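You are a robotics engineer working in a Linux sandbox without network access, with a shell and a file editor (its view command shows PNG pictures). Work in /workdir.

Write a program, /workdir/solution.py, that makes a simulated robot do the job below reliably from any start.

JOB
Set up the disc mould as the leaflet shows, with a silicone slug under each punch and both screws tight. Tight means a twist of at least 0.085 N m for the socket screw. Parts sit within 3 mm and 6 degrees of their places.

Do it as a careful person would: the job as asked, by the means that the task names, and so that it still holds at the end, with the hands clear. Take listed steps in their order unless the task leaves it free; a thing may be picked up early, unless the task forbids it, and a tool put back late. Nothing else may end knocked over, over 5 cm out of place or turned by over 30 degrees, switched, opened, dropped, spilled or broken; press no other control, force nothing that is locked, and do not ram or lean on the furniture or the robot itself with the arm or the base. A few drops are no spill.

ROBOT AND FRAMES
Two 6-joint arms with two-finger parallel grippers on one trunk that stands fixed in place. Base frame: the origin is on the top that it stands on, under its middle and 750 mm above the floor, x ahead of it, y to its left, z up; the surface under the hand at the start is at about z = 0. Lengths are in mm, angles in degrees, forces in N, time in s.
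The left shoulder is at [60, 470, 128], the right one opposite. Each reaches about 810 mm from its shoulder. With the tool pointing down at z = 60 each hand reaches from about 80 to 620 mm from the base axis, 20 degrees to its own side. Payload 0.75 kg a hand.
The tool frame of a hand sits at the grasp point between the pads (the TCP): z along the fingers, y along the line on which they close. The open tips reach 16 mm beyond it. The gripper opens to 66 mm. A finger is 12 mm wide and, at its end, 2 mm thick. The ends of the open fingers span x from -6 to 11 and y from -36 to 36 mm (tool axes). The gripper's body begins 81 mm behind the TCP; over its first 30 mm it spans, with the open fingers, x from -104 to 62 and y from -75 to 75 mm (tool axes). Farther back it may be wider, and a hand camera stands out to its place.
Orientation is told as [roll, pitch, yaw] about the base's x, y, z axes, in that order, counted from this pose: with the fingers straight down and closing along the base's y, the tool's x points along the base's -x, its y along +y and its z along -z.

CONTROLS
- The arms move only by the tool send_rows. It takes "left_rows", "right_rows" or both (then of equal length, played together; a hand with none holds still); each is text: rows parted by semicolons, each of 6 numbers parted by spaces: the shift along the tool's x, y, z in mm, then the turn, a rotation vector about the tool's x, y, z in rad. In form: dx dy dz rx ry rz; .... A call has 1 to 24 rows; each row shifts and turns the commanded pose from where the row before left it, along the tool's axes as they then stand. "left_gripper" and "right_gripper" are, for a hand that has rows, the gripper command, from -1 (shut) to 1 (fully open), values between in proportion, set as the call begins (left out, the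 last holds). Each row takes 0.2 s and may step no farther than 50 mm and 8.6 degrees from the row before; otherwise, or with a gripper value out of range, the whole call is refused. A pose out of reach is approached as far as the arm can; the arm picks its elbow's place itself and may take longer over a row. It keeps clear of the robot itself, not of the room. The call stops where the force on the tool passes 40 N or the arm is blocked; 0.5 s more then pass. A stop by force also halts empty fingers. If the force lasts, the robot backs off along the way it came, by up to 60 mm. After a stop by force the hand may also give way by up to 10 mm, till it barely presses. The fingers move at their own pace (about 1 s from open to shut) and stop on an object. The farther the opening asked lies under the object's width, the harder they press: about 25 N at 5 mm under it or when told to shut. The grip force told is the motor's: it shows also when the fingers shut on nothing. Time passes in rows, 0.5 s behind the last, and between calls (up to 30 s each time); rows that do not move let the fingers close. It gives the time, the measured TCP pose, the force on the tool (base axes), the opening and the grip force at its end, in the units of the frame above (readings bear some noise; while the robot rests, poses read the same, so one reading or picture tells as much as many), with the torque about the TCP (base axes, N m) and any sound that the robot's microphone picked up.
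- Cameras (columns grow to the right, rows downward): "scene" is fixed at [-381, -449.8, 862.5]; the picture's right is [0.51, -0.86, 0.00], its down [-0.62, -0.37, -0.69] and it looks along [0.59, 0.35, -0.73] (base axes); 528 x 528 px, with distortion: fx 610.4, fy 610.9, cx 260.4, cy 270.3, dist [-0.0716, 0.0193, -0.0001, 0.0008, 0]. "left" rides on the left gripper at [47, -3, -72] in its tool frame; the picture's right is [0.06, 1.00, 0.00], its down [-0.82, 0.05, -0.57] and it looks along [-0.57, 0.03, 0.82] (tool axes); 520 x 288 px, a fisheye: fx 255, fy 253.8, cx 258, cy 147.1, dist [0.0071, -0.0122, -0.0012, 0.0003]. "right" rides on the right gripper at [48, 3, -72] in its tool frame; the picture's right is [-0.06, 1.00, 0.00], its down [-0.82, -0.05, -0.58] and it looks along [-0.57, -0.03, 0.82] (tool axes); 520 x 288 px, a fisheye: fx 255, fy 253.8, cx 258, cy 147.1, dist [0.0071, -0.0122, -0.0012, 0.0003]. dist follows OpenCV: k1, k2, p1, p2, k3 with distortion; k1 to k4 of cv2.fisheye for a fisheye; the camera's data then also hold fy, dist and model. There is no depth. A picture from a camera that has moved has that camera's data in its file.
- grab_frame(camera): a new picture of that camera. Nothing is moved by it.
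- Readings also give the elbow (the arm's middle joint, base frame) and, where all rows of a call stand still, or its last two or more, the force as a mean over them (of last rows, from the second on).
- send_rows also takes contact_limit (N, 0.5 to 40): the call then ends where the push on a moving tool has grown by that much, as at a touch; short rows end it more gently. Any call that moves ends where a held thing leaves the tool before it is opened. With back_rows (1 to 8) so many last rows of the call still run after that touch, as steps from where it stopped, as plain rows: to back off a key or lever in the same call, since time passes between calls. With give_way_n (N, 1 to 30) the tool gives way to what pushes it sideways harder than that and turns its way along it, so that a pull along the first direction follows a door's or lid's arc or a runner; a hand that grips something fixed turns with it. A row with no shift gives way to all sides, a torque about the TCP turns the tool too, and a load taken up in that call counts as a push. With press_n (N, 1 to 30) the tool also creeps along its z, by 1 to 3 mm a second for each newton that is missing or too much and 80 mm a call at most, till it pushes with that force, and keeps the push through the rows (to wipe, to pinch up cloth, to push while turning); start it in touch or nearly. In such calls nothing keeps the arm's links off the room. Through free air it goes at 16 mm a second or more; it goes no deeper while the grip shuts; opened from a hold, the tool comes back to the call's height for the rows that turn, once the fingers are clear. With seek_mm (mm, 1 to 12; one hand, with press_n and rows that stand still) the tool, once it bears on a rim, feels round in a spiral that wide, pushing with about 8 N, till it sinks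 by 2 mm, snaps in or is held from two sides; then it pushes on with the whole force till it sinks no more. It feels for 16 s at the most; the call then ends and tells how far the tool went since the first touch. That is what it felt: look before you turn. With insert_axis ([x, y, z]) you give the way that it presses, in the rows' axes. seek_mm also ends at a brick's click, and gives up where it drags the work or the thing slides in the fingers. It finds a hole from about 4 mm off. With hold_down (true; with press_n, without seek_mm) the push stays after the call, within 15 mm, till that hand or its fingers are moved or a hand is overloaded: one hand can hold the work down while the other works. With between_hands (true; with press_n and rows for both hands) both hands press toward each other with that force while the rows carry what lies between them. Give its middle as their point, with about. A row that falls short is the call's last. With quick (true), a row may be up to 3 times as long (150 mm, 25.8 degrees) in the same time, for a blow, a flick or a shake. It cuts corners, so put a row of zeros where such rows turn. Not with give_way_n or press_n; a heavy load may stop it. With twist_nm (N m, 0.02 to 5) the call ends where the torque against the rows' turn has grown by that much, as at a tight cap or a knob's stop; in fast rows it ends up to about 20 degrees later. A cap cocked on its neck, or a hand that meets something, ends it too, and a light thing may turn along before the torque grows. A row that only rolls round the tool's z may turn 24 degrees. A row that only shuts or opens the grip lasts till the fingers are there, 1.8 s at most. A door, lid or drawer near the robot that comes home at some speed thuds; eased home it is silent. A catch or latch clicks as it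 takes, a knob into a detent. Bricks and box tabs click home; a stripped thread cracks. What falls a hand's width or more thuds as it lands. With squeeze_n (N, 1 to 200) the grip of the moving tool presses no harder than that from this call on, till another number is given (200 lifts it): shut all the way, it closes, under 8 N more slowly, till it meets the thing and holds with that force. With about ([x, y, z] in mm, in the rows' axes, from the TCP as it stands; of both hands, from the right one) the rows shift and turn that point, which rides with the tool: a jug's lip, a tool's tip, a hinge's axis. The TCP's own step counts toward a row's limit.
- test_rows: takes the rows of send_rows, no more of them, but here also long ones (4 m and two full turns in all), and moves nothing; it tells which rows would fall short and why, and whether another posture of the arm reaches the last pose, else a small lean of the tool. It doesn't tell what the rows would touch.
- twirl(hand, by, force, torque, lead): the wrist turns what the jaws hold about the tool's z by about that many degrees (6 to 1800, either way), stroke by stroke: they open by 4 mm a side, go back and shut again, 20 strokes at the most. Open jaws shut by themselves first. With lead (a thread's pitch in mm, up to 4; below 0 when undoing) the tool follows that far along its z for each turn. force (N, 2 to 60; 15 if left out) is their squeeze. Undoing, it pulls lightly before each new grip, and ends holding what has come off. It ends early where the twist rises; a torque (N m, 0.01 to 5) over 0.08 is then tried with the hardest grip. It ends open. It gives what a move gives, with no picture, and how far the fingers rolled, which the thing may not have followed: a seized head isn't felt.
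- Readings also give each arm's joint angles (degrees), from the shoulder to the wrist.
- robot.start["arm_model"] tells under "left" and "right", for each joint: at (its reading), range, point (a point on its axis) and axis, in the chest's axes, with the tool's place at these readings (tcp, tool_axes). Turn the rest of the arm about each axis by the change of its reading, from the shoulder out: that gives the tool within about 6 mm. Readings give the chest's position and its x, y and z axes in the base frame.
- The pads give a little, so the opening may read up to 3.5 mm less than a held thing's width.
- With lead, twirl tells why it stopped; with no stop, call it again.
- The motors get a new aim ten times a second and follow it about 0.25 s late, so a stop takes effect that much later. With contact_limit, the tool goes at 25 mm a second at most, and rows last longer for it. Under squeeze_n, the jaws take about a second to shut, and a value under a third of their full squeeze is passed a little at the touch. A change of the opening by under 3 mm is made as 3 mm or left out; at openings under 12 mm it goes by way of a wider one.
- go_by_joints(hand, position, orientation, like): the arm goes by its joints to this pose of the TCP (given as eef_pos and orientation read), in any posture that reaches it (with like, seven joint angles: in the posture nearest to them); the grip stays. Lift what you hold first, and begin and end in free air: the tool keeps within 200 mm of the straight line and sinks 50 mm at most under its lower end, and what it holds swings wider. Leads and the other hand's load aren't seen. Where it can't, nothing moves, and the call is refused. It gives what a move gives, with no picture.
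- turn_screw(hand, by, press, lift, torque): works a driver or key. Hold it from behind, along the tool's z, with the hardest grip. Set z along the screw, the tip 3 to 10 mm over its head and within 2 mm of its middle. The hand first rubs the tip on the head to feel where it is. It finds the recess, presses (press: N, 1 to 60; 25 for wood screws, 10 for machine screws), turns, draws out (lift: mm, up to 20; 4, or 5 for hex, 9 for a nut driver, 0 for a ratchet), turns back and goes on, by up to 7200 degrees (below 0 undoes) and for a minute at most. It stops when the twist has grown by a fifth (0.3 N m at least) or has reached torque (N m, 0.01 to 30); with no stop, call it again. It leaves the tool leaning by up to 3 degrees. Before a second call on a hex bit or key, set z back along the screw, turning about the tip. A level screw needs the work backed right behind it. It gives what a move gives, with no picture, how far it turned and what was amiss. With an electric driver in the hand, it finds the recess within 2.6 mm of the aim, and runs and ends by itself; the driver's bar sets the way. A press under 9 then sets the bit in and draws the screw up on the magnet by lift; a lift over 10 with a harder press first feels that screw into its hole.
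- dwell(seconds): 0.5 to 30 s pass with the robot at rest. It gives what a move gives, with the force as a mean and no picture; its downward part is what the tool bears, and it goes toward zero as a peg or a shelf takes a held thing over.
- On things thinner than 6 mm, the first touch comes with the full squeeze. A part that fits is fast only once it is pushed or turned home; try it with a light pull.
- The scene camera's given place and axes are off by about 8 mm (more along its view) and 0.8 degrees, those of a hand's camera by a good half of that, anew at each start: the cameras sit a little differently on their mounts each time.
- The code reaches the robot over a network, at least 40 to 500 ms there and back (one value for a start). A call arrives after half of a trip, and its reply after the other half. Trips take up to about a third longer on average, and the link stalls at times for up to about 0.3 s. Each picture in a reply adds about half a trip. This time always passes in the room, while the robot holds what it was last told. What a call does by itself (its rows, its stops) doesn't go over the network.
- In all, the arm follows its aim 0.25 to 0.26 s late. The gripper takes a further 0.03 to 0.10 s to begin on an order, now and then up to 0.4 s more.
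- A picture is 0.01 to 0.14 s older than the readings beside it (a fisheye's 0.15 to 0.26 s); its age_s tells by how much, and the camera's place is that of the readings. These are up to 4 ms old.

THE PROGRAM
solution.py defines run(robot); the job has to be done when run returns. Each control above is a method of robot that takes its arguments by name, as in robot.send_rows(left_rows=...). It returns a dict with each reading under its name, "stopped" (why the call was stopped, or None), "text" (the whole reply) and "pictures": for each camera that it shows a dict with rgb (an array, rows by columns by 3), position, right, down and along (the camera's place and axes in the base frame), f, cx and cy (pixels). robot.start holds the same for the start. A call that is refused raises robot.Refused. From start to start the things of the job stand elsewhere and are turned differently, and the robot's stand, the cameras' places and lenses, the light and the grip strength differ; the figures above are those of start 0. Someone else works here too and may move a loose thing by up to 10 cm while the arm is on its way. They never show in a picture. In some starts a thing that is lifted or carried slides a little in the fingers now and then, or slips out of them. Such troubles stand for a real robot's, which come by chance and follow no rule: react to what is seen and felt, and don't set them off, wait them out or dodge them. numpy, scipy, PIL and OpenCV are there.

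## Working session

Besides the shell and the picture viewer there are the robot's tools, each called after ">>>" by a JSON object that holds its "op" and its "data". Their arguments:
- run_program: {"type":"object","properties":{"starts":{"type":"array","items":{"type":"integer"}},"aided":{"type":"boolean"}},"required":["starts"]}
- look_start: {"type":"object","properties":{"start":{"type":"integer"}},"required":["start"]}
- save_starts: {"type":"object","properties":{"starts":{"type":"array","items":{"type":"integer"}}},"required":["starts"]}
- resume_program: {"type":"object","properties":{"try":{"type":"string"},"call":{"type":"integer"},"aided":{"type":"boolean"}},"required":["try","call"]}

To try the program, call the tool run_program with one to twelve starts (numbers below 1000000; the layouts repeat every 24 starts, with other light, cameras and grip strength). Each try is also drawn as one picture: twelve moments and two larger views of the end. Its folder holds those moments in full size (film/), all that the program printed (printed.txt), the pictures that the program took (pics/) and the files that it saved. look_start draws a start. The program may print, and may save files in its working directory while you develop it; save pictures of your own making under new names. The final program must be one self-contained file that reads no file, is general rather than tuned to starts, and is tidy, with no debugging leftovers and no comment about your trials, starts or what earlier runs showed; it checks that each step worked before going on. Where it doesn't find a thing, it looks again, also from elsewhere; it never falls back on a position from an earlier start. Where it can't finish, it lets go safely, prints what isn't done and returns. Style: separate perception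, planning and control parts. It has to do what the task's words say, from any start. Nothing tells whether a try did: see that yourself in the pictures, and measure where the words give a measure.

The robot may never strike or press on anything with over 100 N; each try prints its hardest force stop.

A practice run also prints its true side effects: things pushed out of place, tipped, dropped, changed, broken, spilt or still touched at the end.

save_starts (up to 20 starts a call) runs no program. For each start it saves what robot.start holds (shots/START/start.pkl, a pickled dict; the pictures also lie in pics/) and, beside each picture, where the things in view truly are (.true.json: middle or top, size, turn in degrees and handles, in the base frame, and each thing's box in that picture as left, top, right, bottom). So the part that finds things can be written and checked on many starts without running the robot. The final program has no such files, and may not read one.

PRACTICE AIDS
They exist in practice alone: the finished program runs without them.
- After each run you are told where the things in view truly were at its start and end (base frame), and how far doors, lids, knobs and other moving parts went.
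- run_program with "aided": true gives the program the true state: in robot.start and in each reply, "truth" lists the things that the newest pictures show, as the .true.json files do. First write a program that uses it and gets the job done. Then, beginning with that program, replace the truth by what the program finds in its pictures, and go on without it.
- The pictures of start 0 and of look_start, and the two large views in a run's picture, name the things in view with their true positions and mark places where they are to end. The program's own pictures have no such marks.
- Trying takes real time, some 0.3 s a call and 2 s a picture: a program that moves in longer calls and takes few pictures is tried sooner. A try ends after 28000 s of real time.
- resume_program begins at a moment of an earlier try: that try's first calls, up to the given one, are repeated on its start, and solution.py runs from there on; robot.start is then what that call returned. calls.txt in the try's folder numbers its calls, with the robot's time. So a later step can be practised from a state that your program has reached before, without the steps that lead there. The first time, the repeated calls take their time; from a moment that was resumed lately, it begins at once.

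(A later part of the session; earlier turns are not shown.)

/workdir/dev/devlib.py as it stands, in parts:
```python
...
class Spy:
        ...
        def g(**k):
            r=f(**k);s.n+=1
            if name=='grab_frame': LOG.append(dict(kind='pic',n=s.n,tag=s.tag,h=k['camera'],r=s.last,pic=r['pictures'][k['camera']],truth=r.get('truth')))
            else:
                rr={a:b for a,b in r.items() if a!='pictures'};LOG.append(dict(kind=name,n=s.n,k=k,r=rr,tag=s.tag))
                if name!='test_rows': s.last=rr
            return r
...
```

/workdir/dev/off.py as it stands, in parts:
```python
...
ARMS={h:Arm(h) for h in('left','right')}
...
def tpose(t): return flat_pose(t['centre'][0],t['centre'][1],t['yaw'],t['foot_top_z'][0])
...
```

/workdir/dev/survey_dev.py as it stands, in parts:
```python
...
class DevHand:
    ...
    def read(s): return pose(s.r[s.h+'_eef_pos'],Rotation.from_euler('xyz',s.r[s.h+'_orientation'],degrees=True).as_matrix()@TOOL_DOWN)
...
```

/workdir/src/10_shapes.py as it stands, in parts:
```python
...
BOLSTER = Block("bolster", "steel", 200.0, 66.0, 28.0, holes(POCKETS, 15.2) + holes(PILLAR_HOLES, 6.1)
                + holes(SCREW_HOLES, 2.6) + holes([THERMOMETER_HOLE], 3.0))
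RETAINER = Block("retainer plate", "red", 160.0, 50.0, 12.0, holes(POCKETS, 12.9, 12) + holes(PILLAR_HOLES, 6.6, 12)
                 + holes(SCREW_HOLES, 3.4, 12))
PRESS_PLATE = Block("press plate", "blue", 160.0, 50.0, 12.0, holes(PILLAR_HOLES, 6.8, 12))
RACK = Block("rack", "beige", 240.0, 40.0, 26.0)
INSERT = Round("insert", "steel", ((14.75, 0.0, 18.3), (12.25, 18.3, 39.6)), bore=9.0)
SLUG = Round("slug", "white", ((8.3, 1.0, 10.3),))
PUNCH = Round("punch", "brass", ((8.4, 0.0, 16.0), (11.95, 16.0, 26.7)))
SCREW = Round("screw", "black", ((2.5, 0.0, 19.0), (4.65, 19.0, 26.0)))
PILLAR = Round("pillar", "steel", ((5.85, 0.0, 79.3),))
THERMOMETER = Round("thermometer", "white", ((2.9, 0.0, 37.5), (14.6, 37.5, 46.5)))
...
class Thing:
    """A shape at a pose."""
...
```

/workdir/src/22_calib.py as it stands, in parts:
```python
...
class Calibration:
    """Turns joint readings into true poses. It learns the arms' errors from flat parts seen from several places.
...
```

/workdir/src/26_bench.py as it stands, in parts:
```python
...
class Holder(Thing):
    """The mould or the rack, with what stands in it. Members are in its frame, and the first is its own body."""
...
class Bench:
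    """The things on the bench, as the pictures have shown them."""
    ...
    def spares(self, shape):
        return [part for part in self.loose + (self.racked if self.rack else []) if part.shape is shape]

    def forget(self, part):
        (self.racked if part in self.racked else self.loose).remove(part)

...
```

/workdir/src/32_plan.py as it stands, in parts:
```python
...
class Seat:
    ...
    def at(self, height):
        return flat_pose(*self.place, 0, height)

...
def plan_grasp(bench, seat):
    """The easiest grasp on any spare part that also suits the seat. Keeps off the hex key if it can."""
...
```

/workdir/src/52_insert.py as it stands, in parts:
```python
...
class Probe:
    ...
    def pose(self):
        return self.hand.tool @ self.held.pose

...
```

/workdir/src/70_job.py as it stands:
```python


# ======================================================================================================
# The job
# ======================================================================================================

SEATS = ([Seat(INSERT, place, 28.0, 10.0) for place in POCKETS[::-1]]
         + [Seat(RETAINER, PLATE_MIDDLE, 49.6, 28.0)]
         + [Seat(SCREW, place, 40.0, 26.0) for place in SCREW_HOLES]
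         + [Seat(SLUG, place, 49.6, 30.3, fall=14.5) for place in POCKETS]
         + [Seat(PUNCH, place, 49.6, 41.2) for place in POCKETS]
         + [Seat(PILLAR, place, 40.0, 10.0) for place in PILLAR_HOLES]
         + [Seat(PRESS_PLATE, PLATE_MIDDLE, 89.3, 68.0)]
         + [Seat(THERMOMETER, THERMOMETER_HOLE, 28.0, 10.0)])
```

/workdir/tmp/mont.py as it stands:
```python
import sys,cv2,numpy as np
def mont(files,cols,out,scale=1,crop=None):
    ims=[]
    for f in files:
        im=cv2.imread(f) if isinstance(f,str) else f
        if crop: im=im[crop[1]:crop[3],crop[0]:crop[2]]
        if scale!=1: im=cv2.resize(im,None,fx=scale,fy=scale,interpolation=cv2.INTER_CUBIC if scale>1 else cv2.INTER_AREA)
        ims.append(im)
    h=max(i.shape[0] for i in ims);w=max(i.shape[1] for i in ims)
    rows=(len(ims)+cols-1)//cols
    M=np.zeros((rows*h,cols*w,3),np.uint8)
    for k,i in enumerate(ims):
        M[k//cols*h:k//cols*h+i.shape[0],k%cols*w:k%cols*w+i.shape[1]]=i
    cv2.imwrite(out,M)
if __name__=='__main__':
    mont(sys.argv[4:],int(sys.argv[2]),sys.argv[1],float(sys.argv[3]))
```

```bash
cd /workdir && ls shots | head -30; cat dev/cover.py; ls tmp | head -80; cat shots/0/pics/*scene*.true.json 2>/dev/null | head -c 1500
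```

```text
0
1
10
11
12
13
14
15
16
17
18
19
2
20
21
22
23
3
4
5
6
7
8
9
from dev.off import *
import json
NAMES={'cavity insert':INSERT,'retainer plate':RETAINER,'press plate':PRESS_PLATE,'brass punch':PUNCH,'silicone slug':SLUG,'socket screw':SCREW,'guide pillar':PILLAR,'stem thermometer':THERMOMETER,'mould bolster':BOLSTER}
def layout(n):
    T={}
    for f in glob.glob(f'/workdir/shots/{n}/pics/*.true.json'):
        for t in json.load(open(f))['things']:T[(t['name'],tuple(t['centre']))]=t
    return list(T.values())
if __name__=='__main__':
    d,cal,pics,lm=load6('006_start0')
    X,Y=np.meshgrid(np.arange(480,-110,-4.),np.arange(500,-540,-4.),indexing='ij');P=np.c_[X.ravel(),Y.ravel(),np.full(X.size,20)]
    V=eval(sys.argv[1]);ims=[]
    for h in ARMS:
        p=[p for p in pics if p.side==h][0];cnt=np.zeros(len(P));m=nominal(d,h)
        for q in V[h]:
            q=np.array(q,float);T=ARMS[h].tool(q);C=T@m;ok=np.ones(len(P),bool)
            for o in list(ring(0,0,0,22,6)[0]):
                pc=carry(inv(C),P+o);ok&=p.shows(p.project(pc))
            v=C[:3,3]-P;ok&=(norm(v,axis=1)<400)&(v[:,2]>.6*norm(v,axis=1))&~hidden_by(MAST,P,C[:3,3]);cnt+=ok
            print(h,q,T[:3,3].round(),C[:3,3].round(),Space(h,[],66).clearance([q]).round())
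        im=cv2.applyColorMap((np.minimum(cnt,4)*63).astype(np.uint8).reshape(X.shape),cv2.COLORMAP_BONE);im=cv2.resize(im,None,fx=3,fy=3,interpolation=0)
        for n in range(24):
            for t in layout(n):
                if t['name'] in NAMES and (t['name']=='mould bolster' or HANDLING[NAMES[t['name']]].side==h):
                    cv2.circle(im,(int((500-t['centre'][1])*.75),int((480-t['centre'][0])*.75)),3,{'mould bolster':(0,255,0),'retainer plate':(0,0,255),'press plate':(255,0,0)}.get(t['name'],(0,160,255)),-1)
        ims.append(im)
    mont(ims,2,'tmp/a.png')
S.pkl
a.png
b.png
bolobs.pkl
cal_006_start0.pkl
cal_006_start10.pkl
cal_006_start12.pkl
cal_006_start15.pkl
cal_006_start19.pkl
cal_006_start2.pkl
cal_006_start22.pkl
cal_006_start6.pkl
cstat.pkl
e.py
f1.py
f2.py
fing.pkl
h1.py
h2.py
h3.py
h4.py
h5.py
h6.py
k1.py
lag.py
m1.py
mont.py
s1.py
s2.py
s3.py
v.png
v1.py
v2.py
v3.py
w.png
{"time_s": 0.0, "things": [{"name": "mould bolster", "centre": [206.0, -31.0, 14.0], "size": [200.0, 66.0, 28.0], "yaw": -53.0, "tilt": 0, "foot_top_z": [0.0, 28.0], "box": [166, 274, 278, 319]}, {"name": "cavity insert", "centre": [71.0, 120.0, 20.0], "size": [30.0, 30.0, 40.0], "yaw": -108.0, "tilt": 0, "foot_top_z": [0.0, 40.0], "box": [107, 297, 119, 310]}, {"name": "silicone slug", "centre": [161.0, -240.0, 6.0], "size": [17.0, 17.0, 11.0], "yaw": -119.0, "tilt": 0, "foot_top_z": [0.0, 11.0], "box": [307, 360, 317, 371]}, {"name": "brass punch", "centre": [105.0, -194.0, 14.0], "size": [25.0, 25.0, 27.0], "yaw": -66.0, "tilt": 0, "foot_top_z": [0.0, 27.0], "box": [264, 364, 279, 384]}, {"name": "cavity insert", "centre": [74.0, 179.0, 20.0], "size": [30.0, 30.0, 40.0], "yaw": -60.0, "tilt": 0, "foot_top_z": [0.0, 40.0]}, {"name": "silicone slug", "centre": [193.0, -302.0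, 6.0], "size": [17.0, 17.0, 11.0], "yaw": -57.0, "tilt": 0, "foot_top_z": [0.0, 11.0], "box": [348, 362, 358, 373]}, {"name": "brass punch", "centre": [99.0, -280.0, 14.0], "size": [25.0, 25.0, 27.0], "yaw": -79.0, "tilt": 0, "foot_top_z": [0.0, 27.0], "box": [309, 390, 325, 410]}, {"name": "silicone slug", "centre": [179.0, -339.0, 6.0], "size": [17.0, 17.0, 11.0], "yaw": -87.0, "tilt": 0, "foot_top_z": [0.0, 11.0], "box": [364, 378, 375, 389]}, {"name": "brass punch", "centre": [178.0, -400.0, 14.0], "size": [25.0, 25.0, 27.0], "yaw": -81.0, "tilt": 0, "foot_top_z": [0.0, 27.0], "box": [398, 387, 414, 
```

```bash
cd /workdir && cat > tmp/p1.py <<'EOF'
exec(open('/workdir/dev/off.py').read())
exec(open('/workdir/src/70_job.py').read())
import json
def note(*a): pass
NAMES={'cavity insert':INSERT,'retainer plate':RETAINER,'press plate':PRESS_PLATE,'brass punch':PUNCH,'silicone slug':SLUG,'socket screw':SCREW,'guide pillar':PILLAR,'stem thermometer':THERMOMETER,'mould bolster':BOLSTER}
def layout(n):
    T={}
    for f in glob.glob(f'/workdir/shots/{n}/pics/*.true.json'):
        for t in json.load(open(f))['things']:T[(t['name'],tuple(t['centre']))]=t
    return list(T.values())
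for n in map(int,sys.argv[1:]):
    L=layout(n);b=Bench(Calibration(ARMS))
    for t in L:
        s=NAMES.get(t['name'])
        if s is BOLSTER: b.mould=Holder(BOLSTER,tpose(t),[Thing(BOLSTER,pose())])
        elif s in (INSERT,RETAINER,PRESS_PLATE,PUNCH,SLUG): b.loose.append(Thing(s,tpose(t)))
        elif 'rack' in t['name']: b.rack=Holder(RACK,tpose(t),b.racked)
    if not b.mould: print(n,'no mould');continue
    out=[]
    for seat in SEATS:
        if not b.spares(seat.shape): out.append('-');
        else:
            t0=time.time()
            try: g=plan_grasp(b,seat);out.append('%s%d'%(g.side[0],g.lean));b.forget(g.part)
            except Trouble as e: out.append('X')
        b.mould.members.append(Thing(seat.shape,seat.at(seat.home)))
    print(n,out, set(t['name'] for t in L)-set(NAMES))
EOF
time python tmp/p1.py 0 1 2 3 4 5
```

```text
0 ['l0', 'l0', '-', 'l0', '-', '-', 'r0', 'r-8', 'r-16', 'r0', 'r-16', 'r-16', '-', '-', 'l0', '-'] set()
1 ['l0', 'l8', 'l-16', 'l0', '-', '-', 'r0', 'r0', 'r-16', 'r0', 'r-8', 'r-32', '-', '-', 'l0', '-'] set()
2 ['l0', 'l0', 'l0', 'l0', '-', '-', 'r0', 'r-8', 'r-16', 'r-8', 'r-16', 'r-24', '-', '-', 'l0', '-'] set()
3 ['l0', 'l0', 'l0', 'l0', '-', '-', 'r0', 'r0', 'r-8', 'r0', 'r-8', 'r-24', '-', '-', 'l0', '-'] set()
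4 ['l0', 'l0', 'l0', 'l0', '-', '-', 'r-8', 'r-8', 'r-8', 'r0', 'r-24', 'r-32', '-', '-', 'l0', '-'] set()
5 ['l8', 'l0', 'l0', 'l0', '-', '-', 'r0', 'r0', 'r-8', 'r0', 'r-16', 'r-32', '-', '-', 'l0', '-'] set()
real	0m26.909s
user	0m26.962s
sys	0m0.061s
```

>>> {"op": "run_program", "data": {"starts": [1,2,3,4,5,6,7,8,9,10,11,12], "aided": true}}

```text
start 1: the program ran to its end; ended at 1281 s after 1001 calls; force stops 0; side effects: none; picture: runs/026_start1/film.png
truly, at the start (base frame, mm): mould bolster middle [148.0, -19.0, 14.0], turned -93.0 degrees; cavity insert middle [8.0, 84.0, 20.0], turned -85.0 degrees; silicone slug middle [157.0, -190.0, 6.0], turned -99.0 degrees; brass punch middle [65.0, -106.0, 14.0], turned -105.0 degrees; cavity insert middle [-27.0, 186.0, 20.0], turned -94.0 degrees; silicone slug middle [218.0, -118.0, 6.0], turned -94.0 degrees; brass punch middle [92.0, -222.0, 14.0], turned -58.0 degrees; cavity insert middle [72.0, 352.0, 20.0], turned -115.0 degrees; silicone slug middle [146.0, -276.0, 6.0], turned -98.0 degrees; brass punch middle [78.0, -315.0, 14.0], turned -102.0 degrees; retainer plate middle [86.0, 232.0, 6.0], turned -106.0 degrees; press plate middle [195.0, 223.0, 6.0], turned -107.0 degrees; guide pillar middle [221.0, -258.0, 44.0], turned -94.0 degrees; guide pillar middle [217.0, -308.0, 44.0], turned -94.0 degrees; stem thermometer middle [213.0, -366.0, 28.0], turned -94.0 degrees; socket screw middle [224.0, -210.0, 26.0], turned -94.0 degrees
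truly, at the end (base frame, mm): mould bolster middle [149.0, -21.0, 14.0], turned -93.0 degrees; retainer plate middle [149.0, -9.0, 34.0], turned -93.0 degrees; press plate middle [149.0, -9.0, 74.0], turned -93.0 degrees; guide pillar middle [166.0, 58.0, 50.0], turned -3.0 degrees; guide pillar middle [133.0, -76.0, 50.0], turned -65.0 degrees; stem thermometer middle [145.0, -108.0, 34.0], turned -94.0 degrees; pin holder middle [220.0, -268.0, 13.0], turned -94.0 degrees; leaflet middle [384.0, 117.0, 133.0], turned -91.0 degrees; key rest middle [-10.0, -215.0, 8.0], turned -110.0 degrees; hex key middle [-3.0, -196.0, 19.0], turned -110.0 degrees
3 retainer plate the retainer plate is not where it was

start 2: the program ran to its end; ended at 270 s after 152 calls; force stops 0; side effects: none; picture: runs/026_start2/film.png
truly, at the start (base frame, mm): mould bolster middle [136.0, -58.0, 14.0], turned -81.0 degrees; cavity insert middle [29.0, 103.0, 20.0], turned -113.0 degrees; silicone slug middle [322.0, -91.0, 6.0], turned -83.0 degrees; brass punch middle [132.0, -233.0, 14.0], turned -115.0 degrees; cavity insert middle [60.0, 173.0, 20.0], turned -102.0 degrees; silicone slug middle [193.0, -267.0, 6.0], turned -107.0 degrees; brass punch middle [151.0, -295.0, 14.0], turned -96.0 degrees; cavity insert middle [3.0, 203.0, 20.0], turned -97.0 degrees; silicone slug middle [178.0, -344.0, 6.0], turned -75.0 degrees; brass punch middle [104.0, -317.0, 14.0], turned -90.0 degrees; retainer plate middle [156.0, 231.0, 6.0], turned -65.0 degrees; press plate middle [285.0, 152.0, 6.0], turned -86.0 degrees; guide pillar middle [296.0, -321.0, 44.0], turned -77.0 degrees; guide pillar middle [308.0, -370.0, 44.0], turned -77.0 degrees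; stem thermometer middle [321.0, -426.0, 28.0], turned -77.0 degrees; socket screw middle [275.0, -234.0, 26.0], turned -77.0 degrees
truly, at the end (base frame, mm): mould bolster middle [136.0, -58.0, 14.0], turned -81.0 degrees; cavity insert middle [29.0, 103.0, 20.0], turned -113.0 degrees; silicone slug middle [322.0, -91.0, 6.0], turned -83.0 degrees; brass punch middle [132.0, -233.0, 14.0], turned -115.0 degrees; cavity insert middle [60.0, 173.0, 20.0], turned -102.0 degrees; silicone slug middle [193.0, -267.0, 6.0], turned -107.0 degrees; brass punch middle [151.0, -295.0, 14.0], turned -96.0 degrees; cavity insert middle [3.0, 203.0, 20.0], turned -97.0 degrees; silicone slug middle [178.0, -344.0, 6.0], turned -75.0 degrees; brass punch middle [104.0, -317.0, 14.0], turned -90.0 degrees; retainer plate middle [156.0, 231.0, 6.0], turned -65.0 degrees; press plate middle [285.0, 152.0, 6.0], turned -86.0 degrees; guide pillar middle [296.0, -321.0, 44.0], turned -77.0 degrees; guide pillar middle [308.0, -370.0, 44.0], turned -77.0 degrees; stem thermometer middle [321.0, -426.0, 28.0], turned -77.0 degrees; socket screw middle [275.0, -234.0, 26.0], turned -77.0 degrees
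END  the bolster is not in sight

start 3: the program ran to its end; ended at 1666 s after 1083 calls; force stops 1, the hardest at 40 N; side effects: none; picture: runs/026_start3/film.png
truly, at the start (base frame, mm): mould bolster middle [152.0, -58.0, 14.0], turned -79.0 degrees; cavity insert middle [29.0, 114.0, 20.0], turned -80.0 degrees; silicone slug middle [193.0, -191.0, 6.0], turned -109.0 degrees; brass punch middle [22.0, -127.0, 14.0], turned -117.0 degrees; cavity insert middle [4.0, 195.0, 20.0], turned -90.0 degrees; silicone slug middle [167.0, -276.0, 6.0], turned -101.0 degrees; brass punch middle [142.0, -230.0, 14.0], turned -95.0 degrees; cavity insert middle [34.0, 284.0, 20.0], turned -109.0 degrees; silicone slug middle [276.0, -374.0, 6.0], turned -81.0 degrees; brass punch middle [116.0, -322.0, 14.0], turned -86.0 degrees; retainer plate middle [128.0, 193.0, 6.0], turned -105.0 degrees; press plate middle [272.0, 227.0, 6.0], turned -119.0 degrees; guide pillar middle [263.0, -197.0, 44.0], turned -98.0 degrees; guide pillar middle [257.0, -247.0, 44.0], turned -98.0 degrees; stem thermometer middle [249.0, -305.0, 28.0], turned -98.0 degrees; socket screw middle [275.0, -108.0, 26.0], turned -98.0 degrees
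truly, at the end (base frame, mm): mould bolster middle [153.0, -59.0, 14.0], turned -79.0 degrees; retainer plate middle [151.0, -48.0, 34.0], turned -80.0 degrees; press plate middle [152.0, -48.0, 74.0], turned -79.0 degrees; guide pillar middle [151.0, 22.0, 50.0], turned -70.0 degrees; guide pillar middle [151.0, -117.0, 50.0], turned -68.0 degrees; stem thermometer middle [170.0, -144.0, 34.0], turned -96.0 degrees; socket screw middle [86.0, -7.0, 4.0], turned -43.0 degrees; pin holder middle [262.0, -208.0, 13.0], turned -98.0 degrees; key rest middle [16.0, -295.0, 8.0], turned -103.0 degrees; hex key middle [20.0, -275.0, 19.0], turned -103.0 degrees; stock carton middle [547.0, 411.0, 50.0], turned -93.0 degrees; leaflet middle [481.0, -69.0, 133.0], turned -99.0 degrees
2 insert the left arm was stopped: stopped in row 6 (left hand): the held thing

start 4: the program ran to its end; ended at 1426 s after 944 calls; force stops 0; side effects: none; picture: runs/026_start4/film.png
truly, at the start (base frame, mm): mould bolster middle [190.0, -39.0, 14.0], turned -77.0 degrees; cavity insert middle [-5.0, 119.0, 20.0], turned -94.0 degrees; silicone slug middle [154.0, -258.0, 6.0], turned -85.0 degrees; brass punch middle [95.0, -199.0, 14.0], turned -80.0 degrees; cavity insert middle [61.0, 94.0, 20.0], turned -80.0 degrees; silicone slug middle [94.0, -247.0, 6.0], turned -107.0 degrees; brass punch middle [108.0, -292.0, 14.0], turned -63.0 degrees; cavity insert middle [-5.0, 166.0, 20.0], turned -90.0 degrees; silicone slug middle [204.0, -313.0, 6.0], turned -122.0 degrees; brass punch middle [125.0, -354.0, 14.0], turned -83.0 degrees; retainer plate middle [136.0, 227.0, 6.0], turned -96.0 degrees; press plate middle [238.0, 187.0, 6.0], turned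 -110.0 degrees; guide pillar middle [301.0, -296.0, 44.0], turned -87.0 degrees; guide pillar middle [304.0, -345.0, 44.0], turned -87.0 degrees; stem thermometer middle [307.0, -403.0, 28.0], turned -87.0 degrees; socket screw middle [296.0, -206.0, 26.0], turned -87.0 degrees
truly, at the end (base frame, mm): mould bolster middle [190.0, -39.0, 14.0], turned -77.0 degrees; retainer plate middle [187.0, -26.0, 34.0], turned -77.0 degrees; press plate middle [187.0, -28.0, 74.0], turned -77.0 degrees; guide pillar middle [184.0, 42.0, 50.0], turned -41.0 degrees; guide pillar middle [190.0, -96.0, 50.0], turned -49.0 degrees; stem thermometer middle [210.0, -123.0, 34.0], turned -2.0 degrees; pin holder middle [302.0, -306.0, 13.0], turned -87.0 degrees; key rest middle [13.0, -220.0, 8.0], turned -61.0 degrees; hex key middle [3.0, -203.0, 19.0], turned -61.0 degrees; stock carton middle [547.0, 411.0, 50.0], turned -93.0 degrees; leaflet middle [465.0, 84.0, 133.0], turned -81.0 degrees

start 5: the program ran to its end; ended at 1521 s after 971 calls; force stops 1, the hardest at 40 N; side effects: none; picture: runs/026_start5/film.png
truly, at the start (base frame, mm): mould bolster middle [213.0, -67.0, 14.0], turned -90.0 degrees; cavity insert middle [22.0, 91.0, 20.0], turned -124.0 degrees; silicone slug middle [145.0, -238.0, 6.0], turned -62.0 degrees; brass punch middle [103.0, -121.0, 14.0], turned -52.0 degrees; cavity insert middle [-11.0, 182.0, 20.0], turned -65.0 degrees; silicone slug middle [221.0, -193.0, 6.0], turned -94.0 degrees; brass punch middle [134.0, -293.0, 14.0], turned -110.0 degrees; cavity insert middle [52.0, 248.0, 20.0], turned -63.0 degrees; silicone slug middle [243.0, -278.0, 6.0], turned -123.0 degrees; brass punch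 middle [82.0, -339.0, 14.0], turned -85.0 degrees; retainer plate middle [160.0, 132.0, 6.0], turned -77.0 degrees; press plate middle [295.0, 213.0, 6.0], turned -67.0 degrees; guide pillar middle [295.0, -250.0, 44.0], turned -88.0 degrees; guide pillar middle [297.0, -300.0, 44.0], turned -88.0 degrees; stem thermometer middle [299.0, -358.0, 28.0], turned -88.0 degrees; socket screw middle [292.0, -160.0, 26.0], turned -88.0 degrees
truly, at the end (base frame, mm): mould bolster middle [213.0, -66.0, 14.0], turned -90.0 degrees; retainer plate middle [213.0, -54.0, 34.0], turned -90.0 degrees; press plate middle [213.0, -55.0, 74.0], turned -90.0 degrees; guide pillar middle [226.0, 14.0, 50.0], turned -55.0 degrees; guide pillar middle [199.0, -122.0, 50.0], turned -50.0 degrees; stem thermometer middle [213.0, -154.0, 34.0], turned -31.0 degrees; socket screw middle [200.0, 14.0, 33.0], turned -38.0 degrees; pin holder middle [296.0, -260.0, 13.0], turned -88.0 degrees; leaflet middle [500.0, -109.0, 133.0], turned -80.0 degrees; key rest middle [4.0, -189.0, 8.0], turned -103.0 degrees; hex key middle [9.0, -170.0, 19.0], turned -103.0 degrees
tighten the left arm was stopped: stopped in row 2 (left hand): the 
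14 press plate the left arm was stopped: stopped in row 7 (left hand): the held thing

start 6: the program ran to its end; ended at 1738 s after 1128 calls; force stops 0; side effects: none; picture: runs/026_start6/film.png
truly, at the start (base frame, mm): mould bolster middle [151.0, -43.0, 14.0], turned -76.0 degrees; cavity insert middle [30.0, 108.0, 20.0], turned -91.0 degrees; silicone slug middle [338.0, -136.0, 6.0], turned -58.0 degrees; brass punch middle [59.0, -122.0, 14.0], turned -88.0 degrees; cavity insert middle [6.0, 183.0, 20.0], turned -85.0 degrees; silicone slug middle [144.0, -320.0, 6.0], turned -81.0 degrees; brass punch middle [35.0, -184.0, 14.0], turned -62.0 degrees; cavity insert middle [51.0, 257.0, 20.0], turned -87.0 degrees; silicone slug middle [98.0, -313.0, 6.0], turned -109.0 degrees; brass punch middle [249.0, -287.0, 14.0], turned -67.0 degrees; retainer plate middle [158.0, 181.0, 6.0], turned -71.0 degrees; press plate middle [287.0, 124.0, 6.0], turned -100.0 degrees; guide pillar middle [330.0, -286.0, 44.0], turned -91.0 degrees; guide pillar middle [329.0, -336.0, 44.0], turned -91.0 degrees; stem thermometer middle [327.0, -394.0, 28.0], turned -91.0 degrees; socket screw middle [332.0, -196.0, 26.0], turned -91.0 degrees
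truly, at the end (base frame, mm): mould bolster middle [151.0, -43.0, 14.0], turned -77.0 degrees; silicone slug middle [144.0, -320.0, 6.0], turned -81.0 degrees; silicone slug middle [98.0, -313.0, 6.0], turned -109.0 degrees; retainer plate middle [148.0, -31.0, 34.0], turned -77.0 degrees; press plate middle [147.0, -33.0, 71.0], turned -77.0 degrees; guide pillar middle [145.0, 37.0, 50.0], turned -66.0 degrees; guide pillar middle [328.0, -337.0, 44.0], turned -87.0 degrees; stem thermometer middle [171.0, -128.0, 34.0], turned 1.0 degrees; socket screw middle [119.0, 32.0, 33.0], turned -56.0 degrees; pin holder middle [329.0, -296.0, 13.0], turned -91.0 degrees; key rest middle [29.0, -312.0, 8.0], turned -72.0 degrees; hex key middle [23.0, -293.0, 19.0], turned -72.0 degrees; leaflet middle [496.0, -67.0, 133.0], turned -97.0 degrees
2 insert the insert is not where it was
7 slug no grasp suits the slug
7 slug no grasp suits the slug
7 slug no grasp suits the slug
7 slug no grasp suits the slug
8 slug no grasp suits the slug
8 slug no grasp suits the slug
8 slug no grasp suits the slug
8 slug no grasp suits the slug
13 pillar the right arm was stopped: stopped in row 6 (right hand): the held thi
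13 pillar no pillar is in sight

start 7: the program ran to its end; ended at 1184 s after 943 calls; force stops 0; side effects: none; picture: runs/026_start7/film.png
truly, at the start (base frame, mm): mould bolster middle [140.0, -82.0, 14.0], turned -120.0 degrees; cavity insert middle [14.0, 95.0, 20.0], turned -124.0 degrees; silicone slug middle [254.0, -186.0, 6.0], turned -66.0 degrees; brass punch middle [248.0, -231.0, 14.0], turned -86.0 degrees; cavity insert middle [46.0, 185.0, 20.0], turned -81.0 degrees; silicone slug middle [152.0, -228.0, 6.0], turned -79.0 degrees; brass punch middle [109.0, -250.0, 14.0], turned -119.0 degrees; cavity insert middle [38.0, 246.0, 20.0], turned -102.0 degrees; silicone slug middle [150.0, -273.0, 6.0], turned -85.0 degrees; brass punch middle [113.0, -343.0, 14.0], turned -99.0 degrees; retainer plate middle [130.0, 151.0, 6.0], turned -104.0 degrees; press plate middle [233.0, 231.0, 6.0], turned -99.0 degrees; guide pillar middle [312.0, -306.0, 44.0], turned -88.0 degrees; guide pillar middle [314.0, -356.0, 44.0], turned -88.0 degrees; stem thermometer middle [316.0, -414.0, 28.0], turned -88.0 degrees; socket screw middle [308.0, -216.0, 26.0], turned -88.0 degrees
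truly, at the end (base frame, mm): mould bolster middle [140.0, -81.0, 14.0], turned -120.0 degrees; cavity insert middle [165.0, -40.0, 30.0], turned 169.0 degrees; cavity insert middle [129.0, -102.0, 30.0], turned -65.0 degrees; cavity insert middle [146.0, -71.0, 30.0], turned -104.0 degrees; retainer plate middle [147.0, -70.0, 34.0], turned -120.0 degrees; press plate middle [146.0, -71.0, 74.0], turned -121.0 degrees; guide pillar middle [192.0, -19.0, 50.0], turned -60.0 degrees; guide pillar middle [101.0, -123.0, 50.0], turned -43.0 degrees; stem thermometer middle [96.0, -156.0, 34.0], turned -43.0 degrees; socket screw middle [169.0, -6.0, 33.0], turned 3.0 degrees; socket screw middle [123.0, -136.0, 33.0], turned -95.0 degrees; pin holder middle [312.0, -316.0, 13.0], turned -88.0 degrees; key rest middle [43.0, -282.0, 8.0], turned -80.0 degrees; hex key middle [39.0, -262.0, 19.0], turned -80.0 degrees; leaflet middle [442.0, 71.0, 133.0], turned -80.0 degrees
2 insert the insert is not where it was

start 8: the program ran to its end; ended at 1400 s after 1034 calls; force stops 1, the hardest at 40 N; side effects: none; picture: runs/026_start8/film.png
truly, at the start (base frame, mm): mould bolster middle [166.0, 29.0, 14.0], turned -88.0 degrees; cavity insert middle [72.0, 83.0, 20.0], turned -127.0 degrees; silicone slug middle [159.0, -158.0, 6.0], turned -95.0 degrees; brass punch middle [117.0, -122.0, 14.0], turned -71.0 degrees; cavity insert middle [67.0, 200.0, 20.0], turned -122.0 degrees; silicone slug middle [141.0, -219.0, 6.0], turned -97.0 degrees; brass punch middle [196.0, -113.0, 14.0], turned -75.0 degrees; cavity insert middle [59.0, 322.0, 20.0], turned -52.0 degrees; silicone slug middle [95.0, -170.0, 6.0], turned -93.0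 degrees; brass punch middle [99.0, -269.0, 14.0], turned -71.0 degrees; retainer plate middle [135.0, 280.0, 6.0], turned -94.0 degrees; press plate middle [252.0, 267.0, 6.0], turned -92.0 degrees; guide pillar middle [297.0, -271.0, 44.0], turned -91.0 degrees; guide pillar middle [296.0, -321.0, 44.0], turned -91.0 degrees; stem thermometer middle [295.0, -379.0, 28.0], turned -91.0 degrees; socket screw middle [298.0, -181.0, 26.0], turned -91.0 degrees
truly, at the end (base frame, mm): mould bolster middle [166.0, 29.0, 14.0], turned -88.0 degrees; retainer plate middle [165.0, 41.0, 34.0], turned -88.0 degrees; press plate middle [166.0, 39.0, 74.0], turned -88.0 degrees; guide pillar middle [155.0, -28.0, 50.0], turned -58.0 degrees; guide pillar middle [176.0, 109.0, 50.0], turned -79.0 degrees; stem thermometer middle [170.0, -58.0, 34.0], turned -29.0 degrees; pin holder middle [296.0, -281.0, 13.0], turned -91.0 degrees; leaflet middle [469.0, 126.0, 133.0], turned -78.0 degrees; stock carton middle [547.0, 461.0, 50.0], turned -93.0 degrees; key rest middle [17.0, -166.0, 8.0], turned -104.0 degrees; hex key middle [22.0, -146.0, 19.0], turned -104.0 degrees

start 9: the program ran to its end; ended at 1524 s after 1228 calls; force stops 0; side effects: dm thermometer is still touched; picture: runs/026_start9/film.png
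truly, at the start (base frame, mm): mould bolster middle [165.0, -73.0, 14.0], turned -124.0 degrees; cavity insert middle [67.0, 128.0, 20.0], turned -96.0 degrees; silicone slug middle [301.0, -155.0, 6.0], turned -110.0 degrees; brass punch middle [151.0, -212.0, 14.0], turned -89.0 degrees; cavity insert middle [-4.0, 205.0, 20.0], turned -111.0 degrees; silicone slug middle [134.0, -317.0, 6.0], turned -121.0 degrees; brass punch middle [43.0, -307.0, 14.0], turned -78.0 degrees; cavity insert middle [49.0, 290.0, 20.0], turned -100.0 degrees; silicone slug middle [200.0, -240.0, 6.0], turned -98.0 degrees; brass punch middle [122.0, -262.0, 14.0], turned -101.0 degrees; retainer plate middle [151.0, 209.0, 6.0], turned -107.0 degrees; press plate middle [259.0, 199.0, 6.0], turned -102.0 degrees; guide pillar middle [279.0, -335.0, 44.0], turned -87.0 degrees; guide pillar middle [282.0, -385.0, 44.0], turned -87.0 degrees; stem thermometer middle [285.0, -443.0, 28.0], turned -87.0 degrees; socket screw middle [274.0, -245.0, 26.0], turned -87.0 degrees
truly, at the end (base frame, mm): mould bolster middle [165.0, -73.0, 14.0], turned -124.0 degrees; cavity insert middle [152.0, -93.0, 30.0], turned -87.0 degrees; silicone slug middle [134.0, -317.0, 6.0], turned -121.0 degrees; cavity insert middle [172.0, -64.0, 30.0], turned -111.0 degrees; retainer plate middle [172.0, -64.0, 34.0], turned -124.0 degrees; press plate middle [171.0, -67.0, 74.0], turned -123.0 degrees; guide pillar middle [220.0, -15.0, 50.0], turned -61.0 degrees; guide pillar middle [281.0, -385.0, 44.0], turned -87.0 degrees; stem thermometer middle [244.0, -343.0, 224.0], turned -52.0 degrees; socket screw middle [145.0, -127.0, 33.0], turned -81.0 degrees; pin holder middle [279.0, -345.0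, 13.0], turned -87.0 degrees; stock carton middle [547.0, 411.0, 50.0], turned -93.0 degrees; key rest middle [14.0, -224.0, 8.0], turned -108.0 degrees; hex key middle [20.0, -205.0, 19.0], turned -108.0 degrees; leaflet middle [464.0, -36.0, 133.0], turned -84.0 degrees
8 slug no grasp suits the slug
8 slug no grasp suits the slug
8 slug no grasp suits the slug
8 slug no grasp suits the slug
13 pillar the right arm was stopped: stopped in row 6 (right hand): the held thi
13 pillar no pillar is in sight
14 press plate the left arm was stopped: stopped in row 3 (left hand): the held thing
14 press plate no press plate is in sight
15 thermometer the mould is not where it was
END 15 thermometer the mould is not in sight

start 10: the program ran to its end; ended at 1466 s after 1112 calls; force stops 0; side effects: none; picture: runs/026_start10/film.png
truly, at the start (base frame, mm): mould bolster middle [165.0, -27.0, 14.0], turned -94.0 degrees; cavity insert middle [83.0, 37.0, 20.0], turned -94.0 degrees; silicone slug middle [108.0, -243.0, 6.0], turned -56.0 degrees; brass punch middle [77.0, -150.0, 14.0], turned -115.0 degrees; cavity insert middle [78.0, 195.0, 20.0], turned -130.0 degrees; silicone slug middle [214.0, -180.0, 6.0], turned -64.0 degrees; brass punch middle [162.0, -187.0, 14.0], turned -100.0 degrees; cavity insert middle [20.0, 269.0, 20.0], turned -74.0 degrees; silicone slug middle [195.0, -268.0, 6.0], turned -64.0 degrees; brass punch middle [1.0, -274.0, 14.0], turned -73.0 degrees; retainer plate middle [151.0, 174.0, 6.0], turned -85.0 degrees; press plate middle [271.0, 194.0, 6.0], turned -88.0 degrees; guide pillar middle [282.0, -322.0, 44.0], turned -88.0 degrees; guide pillar middle [284.0, -372.0, 44.0], turned -88.0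 degrees; stem thermometer middle [286.0, -430.0, 28.0], turned -88.0 degrees; socket screw middle [279.0, -232.0, 26.0], turned -88.0 degrees
truly, at the end (base frame, mm): mould bolster middle [165.0, -27.0, 14.0], turned -94.0 degrees; brass punch middle [92.0, -196.0, 11.0], turned 172.0 degrees; retainer plate middle [166.0, -14.0, 34.0], turned -94.0 degrees; press plate middle [165.0, -16.0, 74.0], turned -94.0 degrees; guide pillar middle [183.0, 52.0, 50.0], turned -59.0 degrees; guide pillar middle [148.0, -82.0, 50.0], turned -33.0 degrees; stem thermometer middle [160.0, -114.0, 34.0], turned -17.0 degrees; pin holder middle [282.0, -332.0, 13.0], turned -88.0 degrees; key rest middle [59.0, -307.0, 8.0], turned -92.0 degrees; hex key middle [60.0, -287.0, 19.0], turned -92.0 degrees; stock carton middle [547.0, 411.0, 50.0], turned -93.0 degrees; leaflet middle [430.0, -54.0, 133.0], turned -92.0 degrees
9 punch the punch is not where it was
9 punch the punch is not where it was
11 punch no punch is in sight

start 11: the program ran to its end; ended at 1351 s after 1051 calls; force stops 0; side effects: none; picture: runs/026_start11/film.png
truly, at the start (base frame, mm): mould bolster middle [202.0, -65.0, 14.0], turned -92.0 degrees; cavity insert middle [47.0, 83.0, 20.0], turned -129.0 degrees; silicone slug middle [120.0, -201.0, 6.0], turned -53.0 degrees; brass punch middle [105.0, -148.0, 14.0], turned -97.0 degrees; cavity insert middle [86.0, 200.0, 20.0], turned -91.0 degrees; silicone slug middle [197.0, -199.0, 6.0], turned -88.0 degrees; brass punch middle [-1.0, -187.0, 14.0], turned -95.0 degrees; cavity insert middle [33.0, 212.0, 20.0], turned -72.0 degrees; silicone slug middle [158.0, -374.0, 6.0], turned -65.0 degrees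; brass punch middle [241.0, -280.0, 14.0], turned -84.0 degrees; retainer plate middle [149.0, 133.0, 6.0], turned -94.0 degrees; press plate middle [277.0, 133.0, 6.0], turned -116.0 degrees; guide pillar middle [310.0, -247.0, 44.0], turned -80.0 degrees; guide pillar middle [318.0, -297.0, 44.0], turned -80.0 degrees; stem thermometer middle [328.0, -354.0, 28.0], turned -80.0 degrees; socket screw middle [295.0, -159.0, 26.0], turned -80.0 degrees
truly, at the end (base frame, mm): mould bolster middle [202.0, -65.0, 14.0], turned -92.0 degrees; cavity insert middle [201.0, -90.0, 30.0], turned -128.0 degrees; brass punch middle [202.0, -54.0, 54.0], turned -98.0 degrees; cavity insert middle [202.0, -54.0, 30.0], turned -122.0 degrees; brass punch middle [204.0, -18.0, 54.0], turned -127.0 degrees; cavity insert middle [204.0, -18.0, 30.0], turned -59.0 degrees; silicone slug middle [158.0, -374.0, 6.0], turned -65.0 degrees; brass punch middle [201.0, -89.0, 48.0], turned -54.0 degrees; retainer plate middle [202.0, -53.0, 34.0], turned -93.0 degrees; press plate middle [202.0, -54.0, 74.0], turned -92.0 degrees; guide pillar middle [218.0, 14.0, 50.0], turned -62.0 degrees; guide pillar middle [187.0, -121.0, 50.0], turned -45.0 degrees; stem thermometer middle [199.0, -152.0, 34.0], turned -16.0 degrees; socket screw middle [191.0, 15.0, 33.0], turned -70.0 degrees; pin holder middle [311.0, -257.0, 13.0], turned -80.0 degrees; hex key middle [33.0, -308.0, 19.0], turned -117.0 degrees
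8 slug the fingers have missed the slug
8 slug the fingers have missed the slug
8 slug the fingers have missed the slug
8 slug the fingers have missed the slug

start 12: the program ran to its end; ended at 2109 s after 1618 calls; force stops 0; side effects: none; picture: runs/026_start12/film.png
truly, at the start (base frame, mm): mould bolster middle [138.0, -34.0, 14.0], turned -104.0 degrees; cavity insert middle [-60.0, 71.0, 20.0], turned -113.0 degrees; silicone slug middle [120.0, -169.0, 6.0], turned -79.0 degrees; brass punch middle [39.0, -102.0, 14.0], turned -74.0 degrees; cavity insert middle [2.0, 92.0, 20.0], turned -120.0 degrees; silicone slug middle [65.0, -262.0, 6.0], turned -74.0 degrees; brass punch middle [216.0, -216.0, 14.0], turned -82.0 degrees; cavity insert middle [-61.0, 254.0, 20.0], turned -91.0 degrees; silicone slug middle [230.0, -306.0, 6.0], turned -92.0 degrees; brass punch middle [43.0, -218.0, 14.0], turned -69.0 degrees; retainer plate middle [75.0, 256.0, 6.0], turned -89.0 degrees; press plate middle [185.0, 195.0, 6.0], turned -73.0 degrees; guide pillar middle [275.0, -145.0, 44.0], turned -95.0 degrees; guide pillar middle [271.0, -195.0, 44.0], turned -95.0 degrees; stem thermometer middle [266.0, -253.0, 28.0], turned -95.0 degrees; socket screw middle [283.0, -55.0, 26.0], turned -95.0 degrees
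truly, at the end (base frame, mm): mould bolster middle [139.0, -34.0, 14.0], turned -103.0 degrees; silicone slug middle [-13.0, -283.0, 6.0], turned -78.0 degrees; retainer plate middle [143.0, -23.0, 34.0], turned -103.0 degrees; press plate middle [142.0, -23.0, 74.0], turned -103.0 degrees; guide pillar middle [170.0, 40.0, 50.0], turned -81.0 degrees; guide pillar middle [113.0, -86.0, 50.0], turned -65.0 degrees; stem thermometer middle [118.0, -119.0, 34.0], turned -88.0 degrees; socket screw middle [138.0, -92.0, 33.0], turned -74.0 degrees; pin holder middle [274.0, -155.0, 13.0], turned -95.0 degrees; leaflet middle [450.0, -104.0, 133.0], turned -98.0 degrees; stock carton middle [497.0, 461.0, 50.0], turned -93.0 degrees; key rest middle [-35.0, -221.0, 8.0], turned -81.0 degrees; hex key middle [-39.0, -202.0, 19.0], turned -81.0 degrees
8 slug the slug does not go in
8 slug the slug does not go in
8 slug the slug does not go in
8 slug the slug is not where it was
```

```bash
cd /workdir && cat runs/026_start2/notes.txt | head -40; echo; grep -n "TROUBLE\|^.....==" runs/026_start3/notes.txt | head -40
```

```text
  54 bolster left 0.93 1.00 [129.5  -79.79] -81
  54 bolster left 0.91 0.93 [123.43 -78.06] -80
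 100 bolster left 0.93 1.00 [132.62 -79.6 ] -81
 100 bolster left 0.93 1.00 [129.5  -79.79] -81
 100 bolster left 0.92 1.00 [125.72 -78.74] -81
 100 bolster left 0.91 0.93 [123.43 -78.06] -80
 152 bolster left 0.93 1.00 [133.19 -80.14] -81
 152 bolster left 0.93 1.00 [126.58 -79.08] -81
 152 bolster left 0.93 1.00 [132.62 -79.6 ] -81
 152 bolster left 0.93 1.00 [129.5  -79.79] -81
 152 bolster left 0.92 1.00 [125.72 -78.74] -81
 152 bolster left 0.91 0.93 [123.43 -78.06] -80
 152 END the bolster is not in sight

18:  80 == 0 insert
42: 116 == 1 insert
69: 157 == 2 insert
75: 173 TROUBLE Bump the left arm was stopped: stopped in row 6 (left hand): the held thing left the tool; the commanded pose is now the measured one
102: 240 == 3 retainer plate
125: 281 == 4 screw
154: 322 == 5 screw
179: 353 == tighten
212: 516 == tighten
241: 636 == 6 slug
299: 702 == 7 slug
329: 736 == 8 slug
371: 785 == 9 punch
400: 823 == 10 punch
427: 857 == 11 punch
453: 892 == 12 pillar
481: 936 == 13 pillar
511: 983 == 14 press plate
547:1039 == 15 thermometer
```

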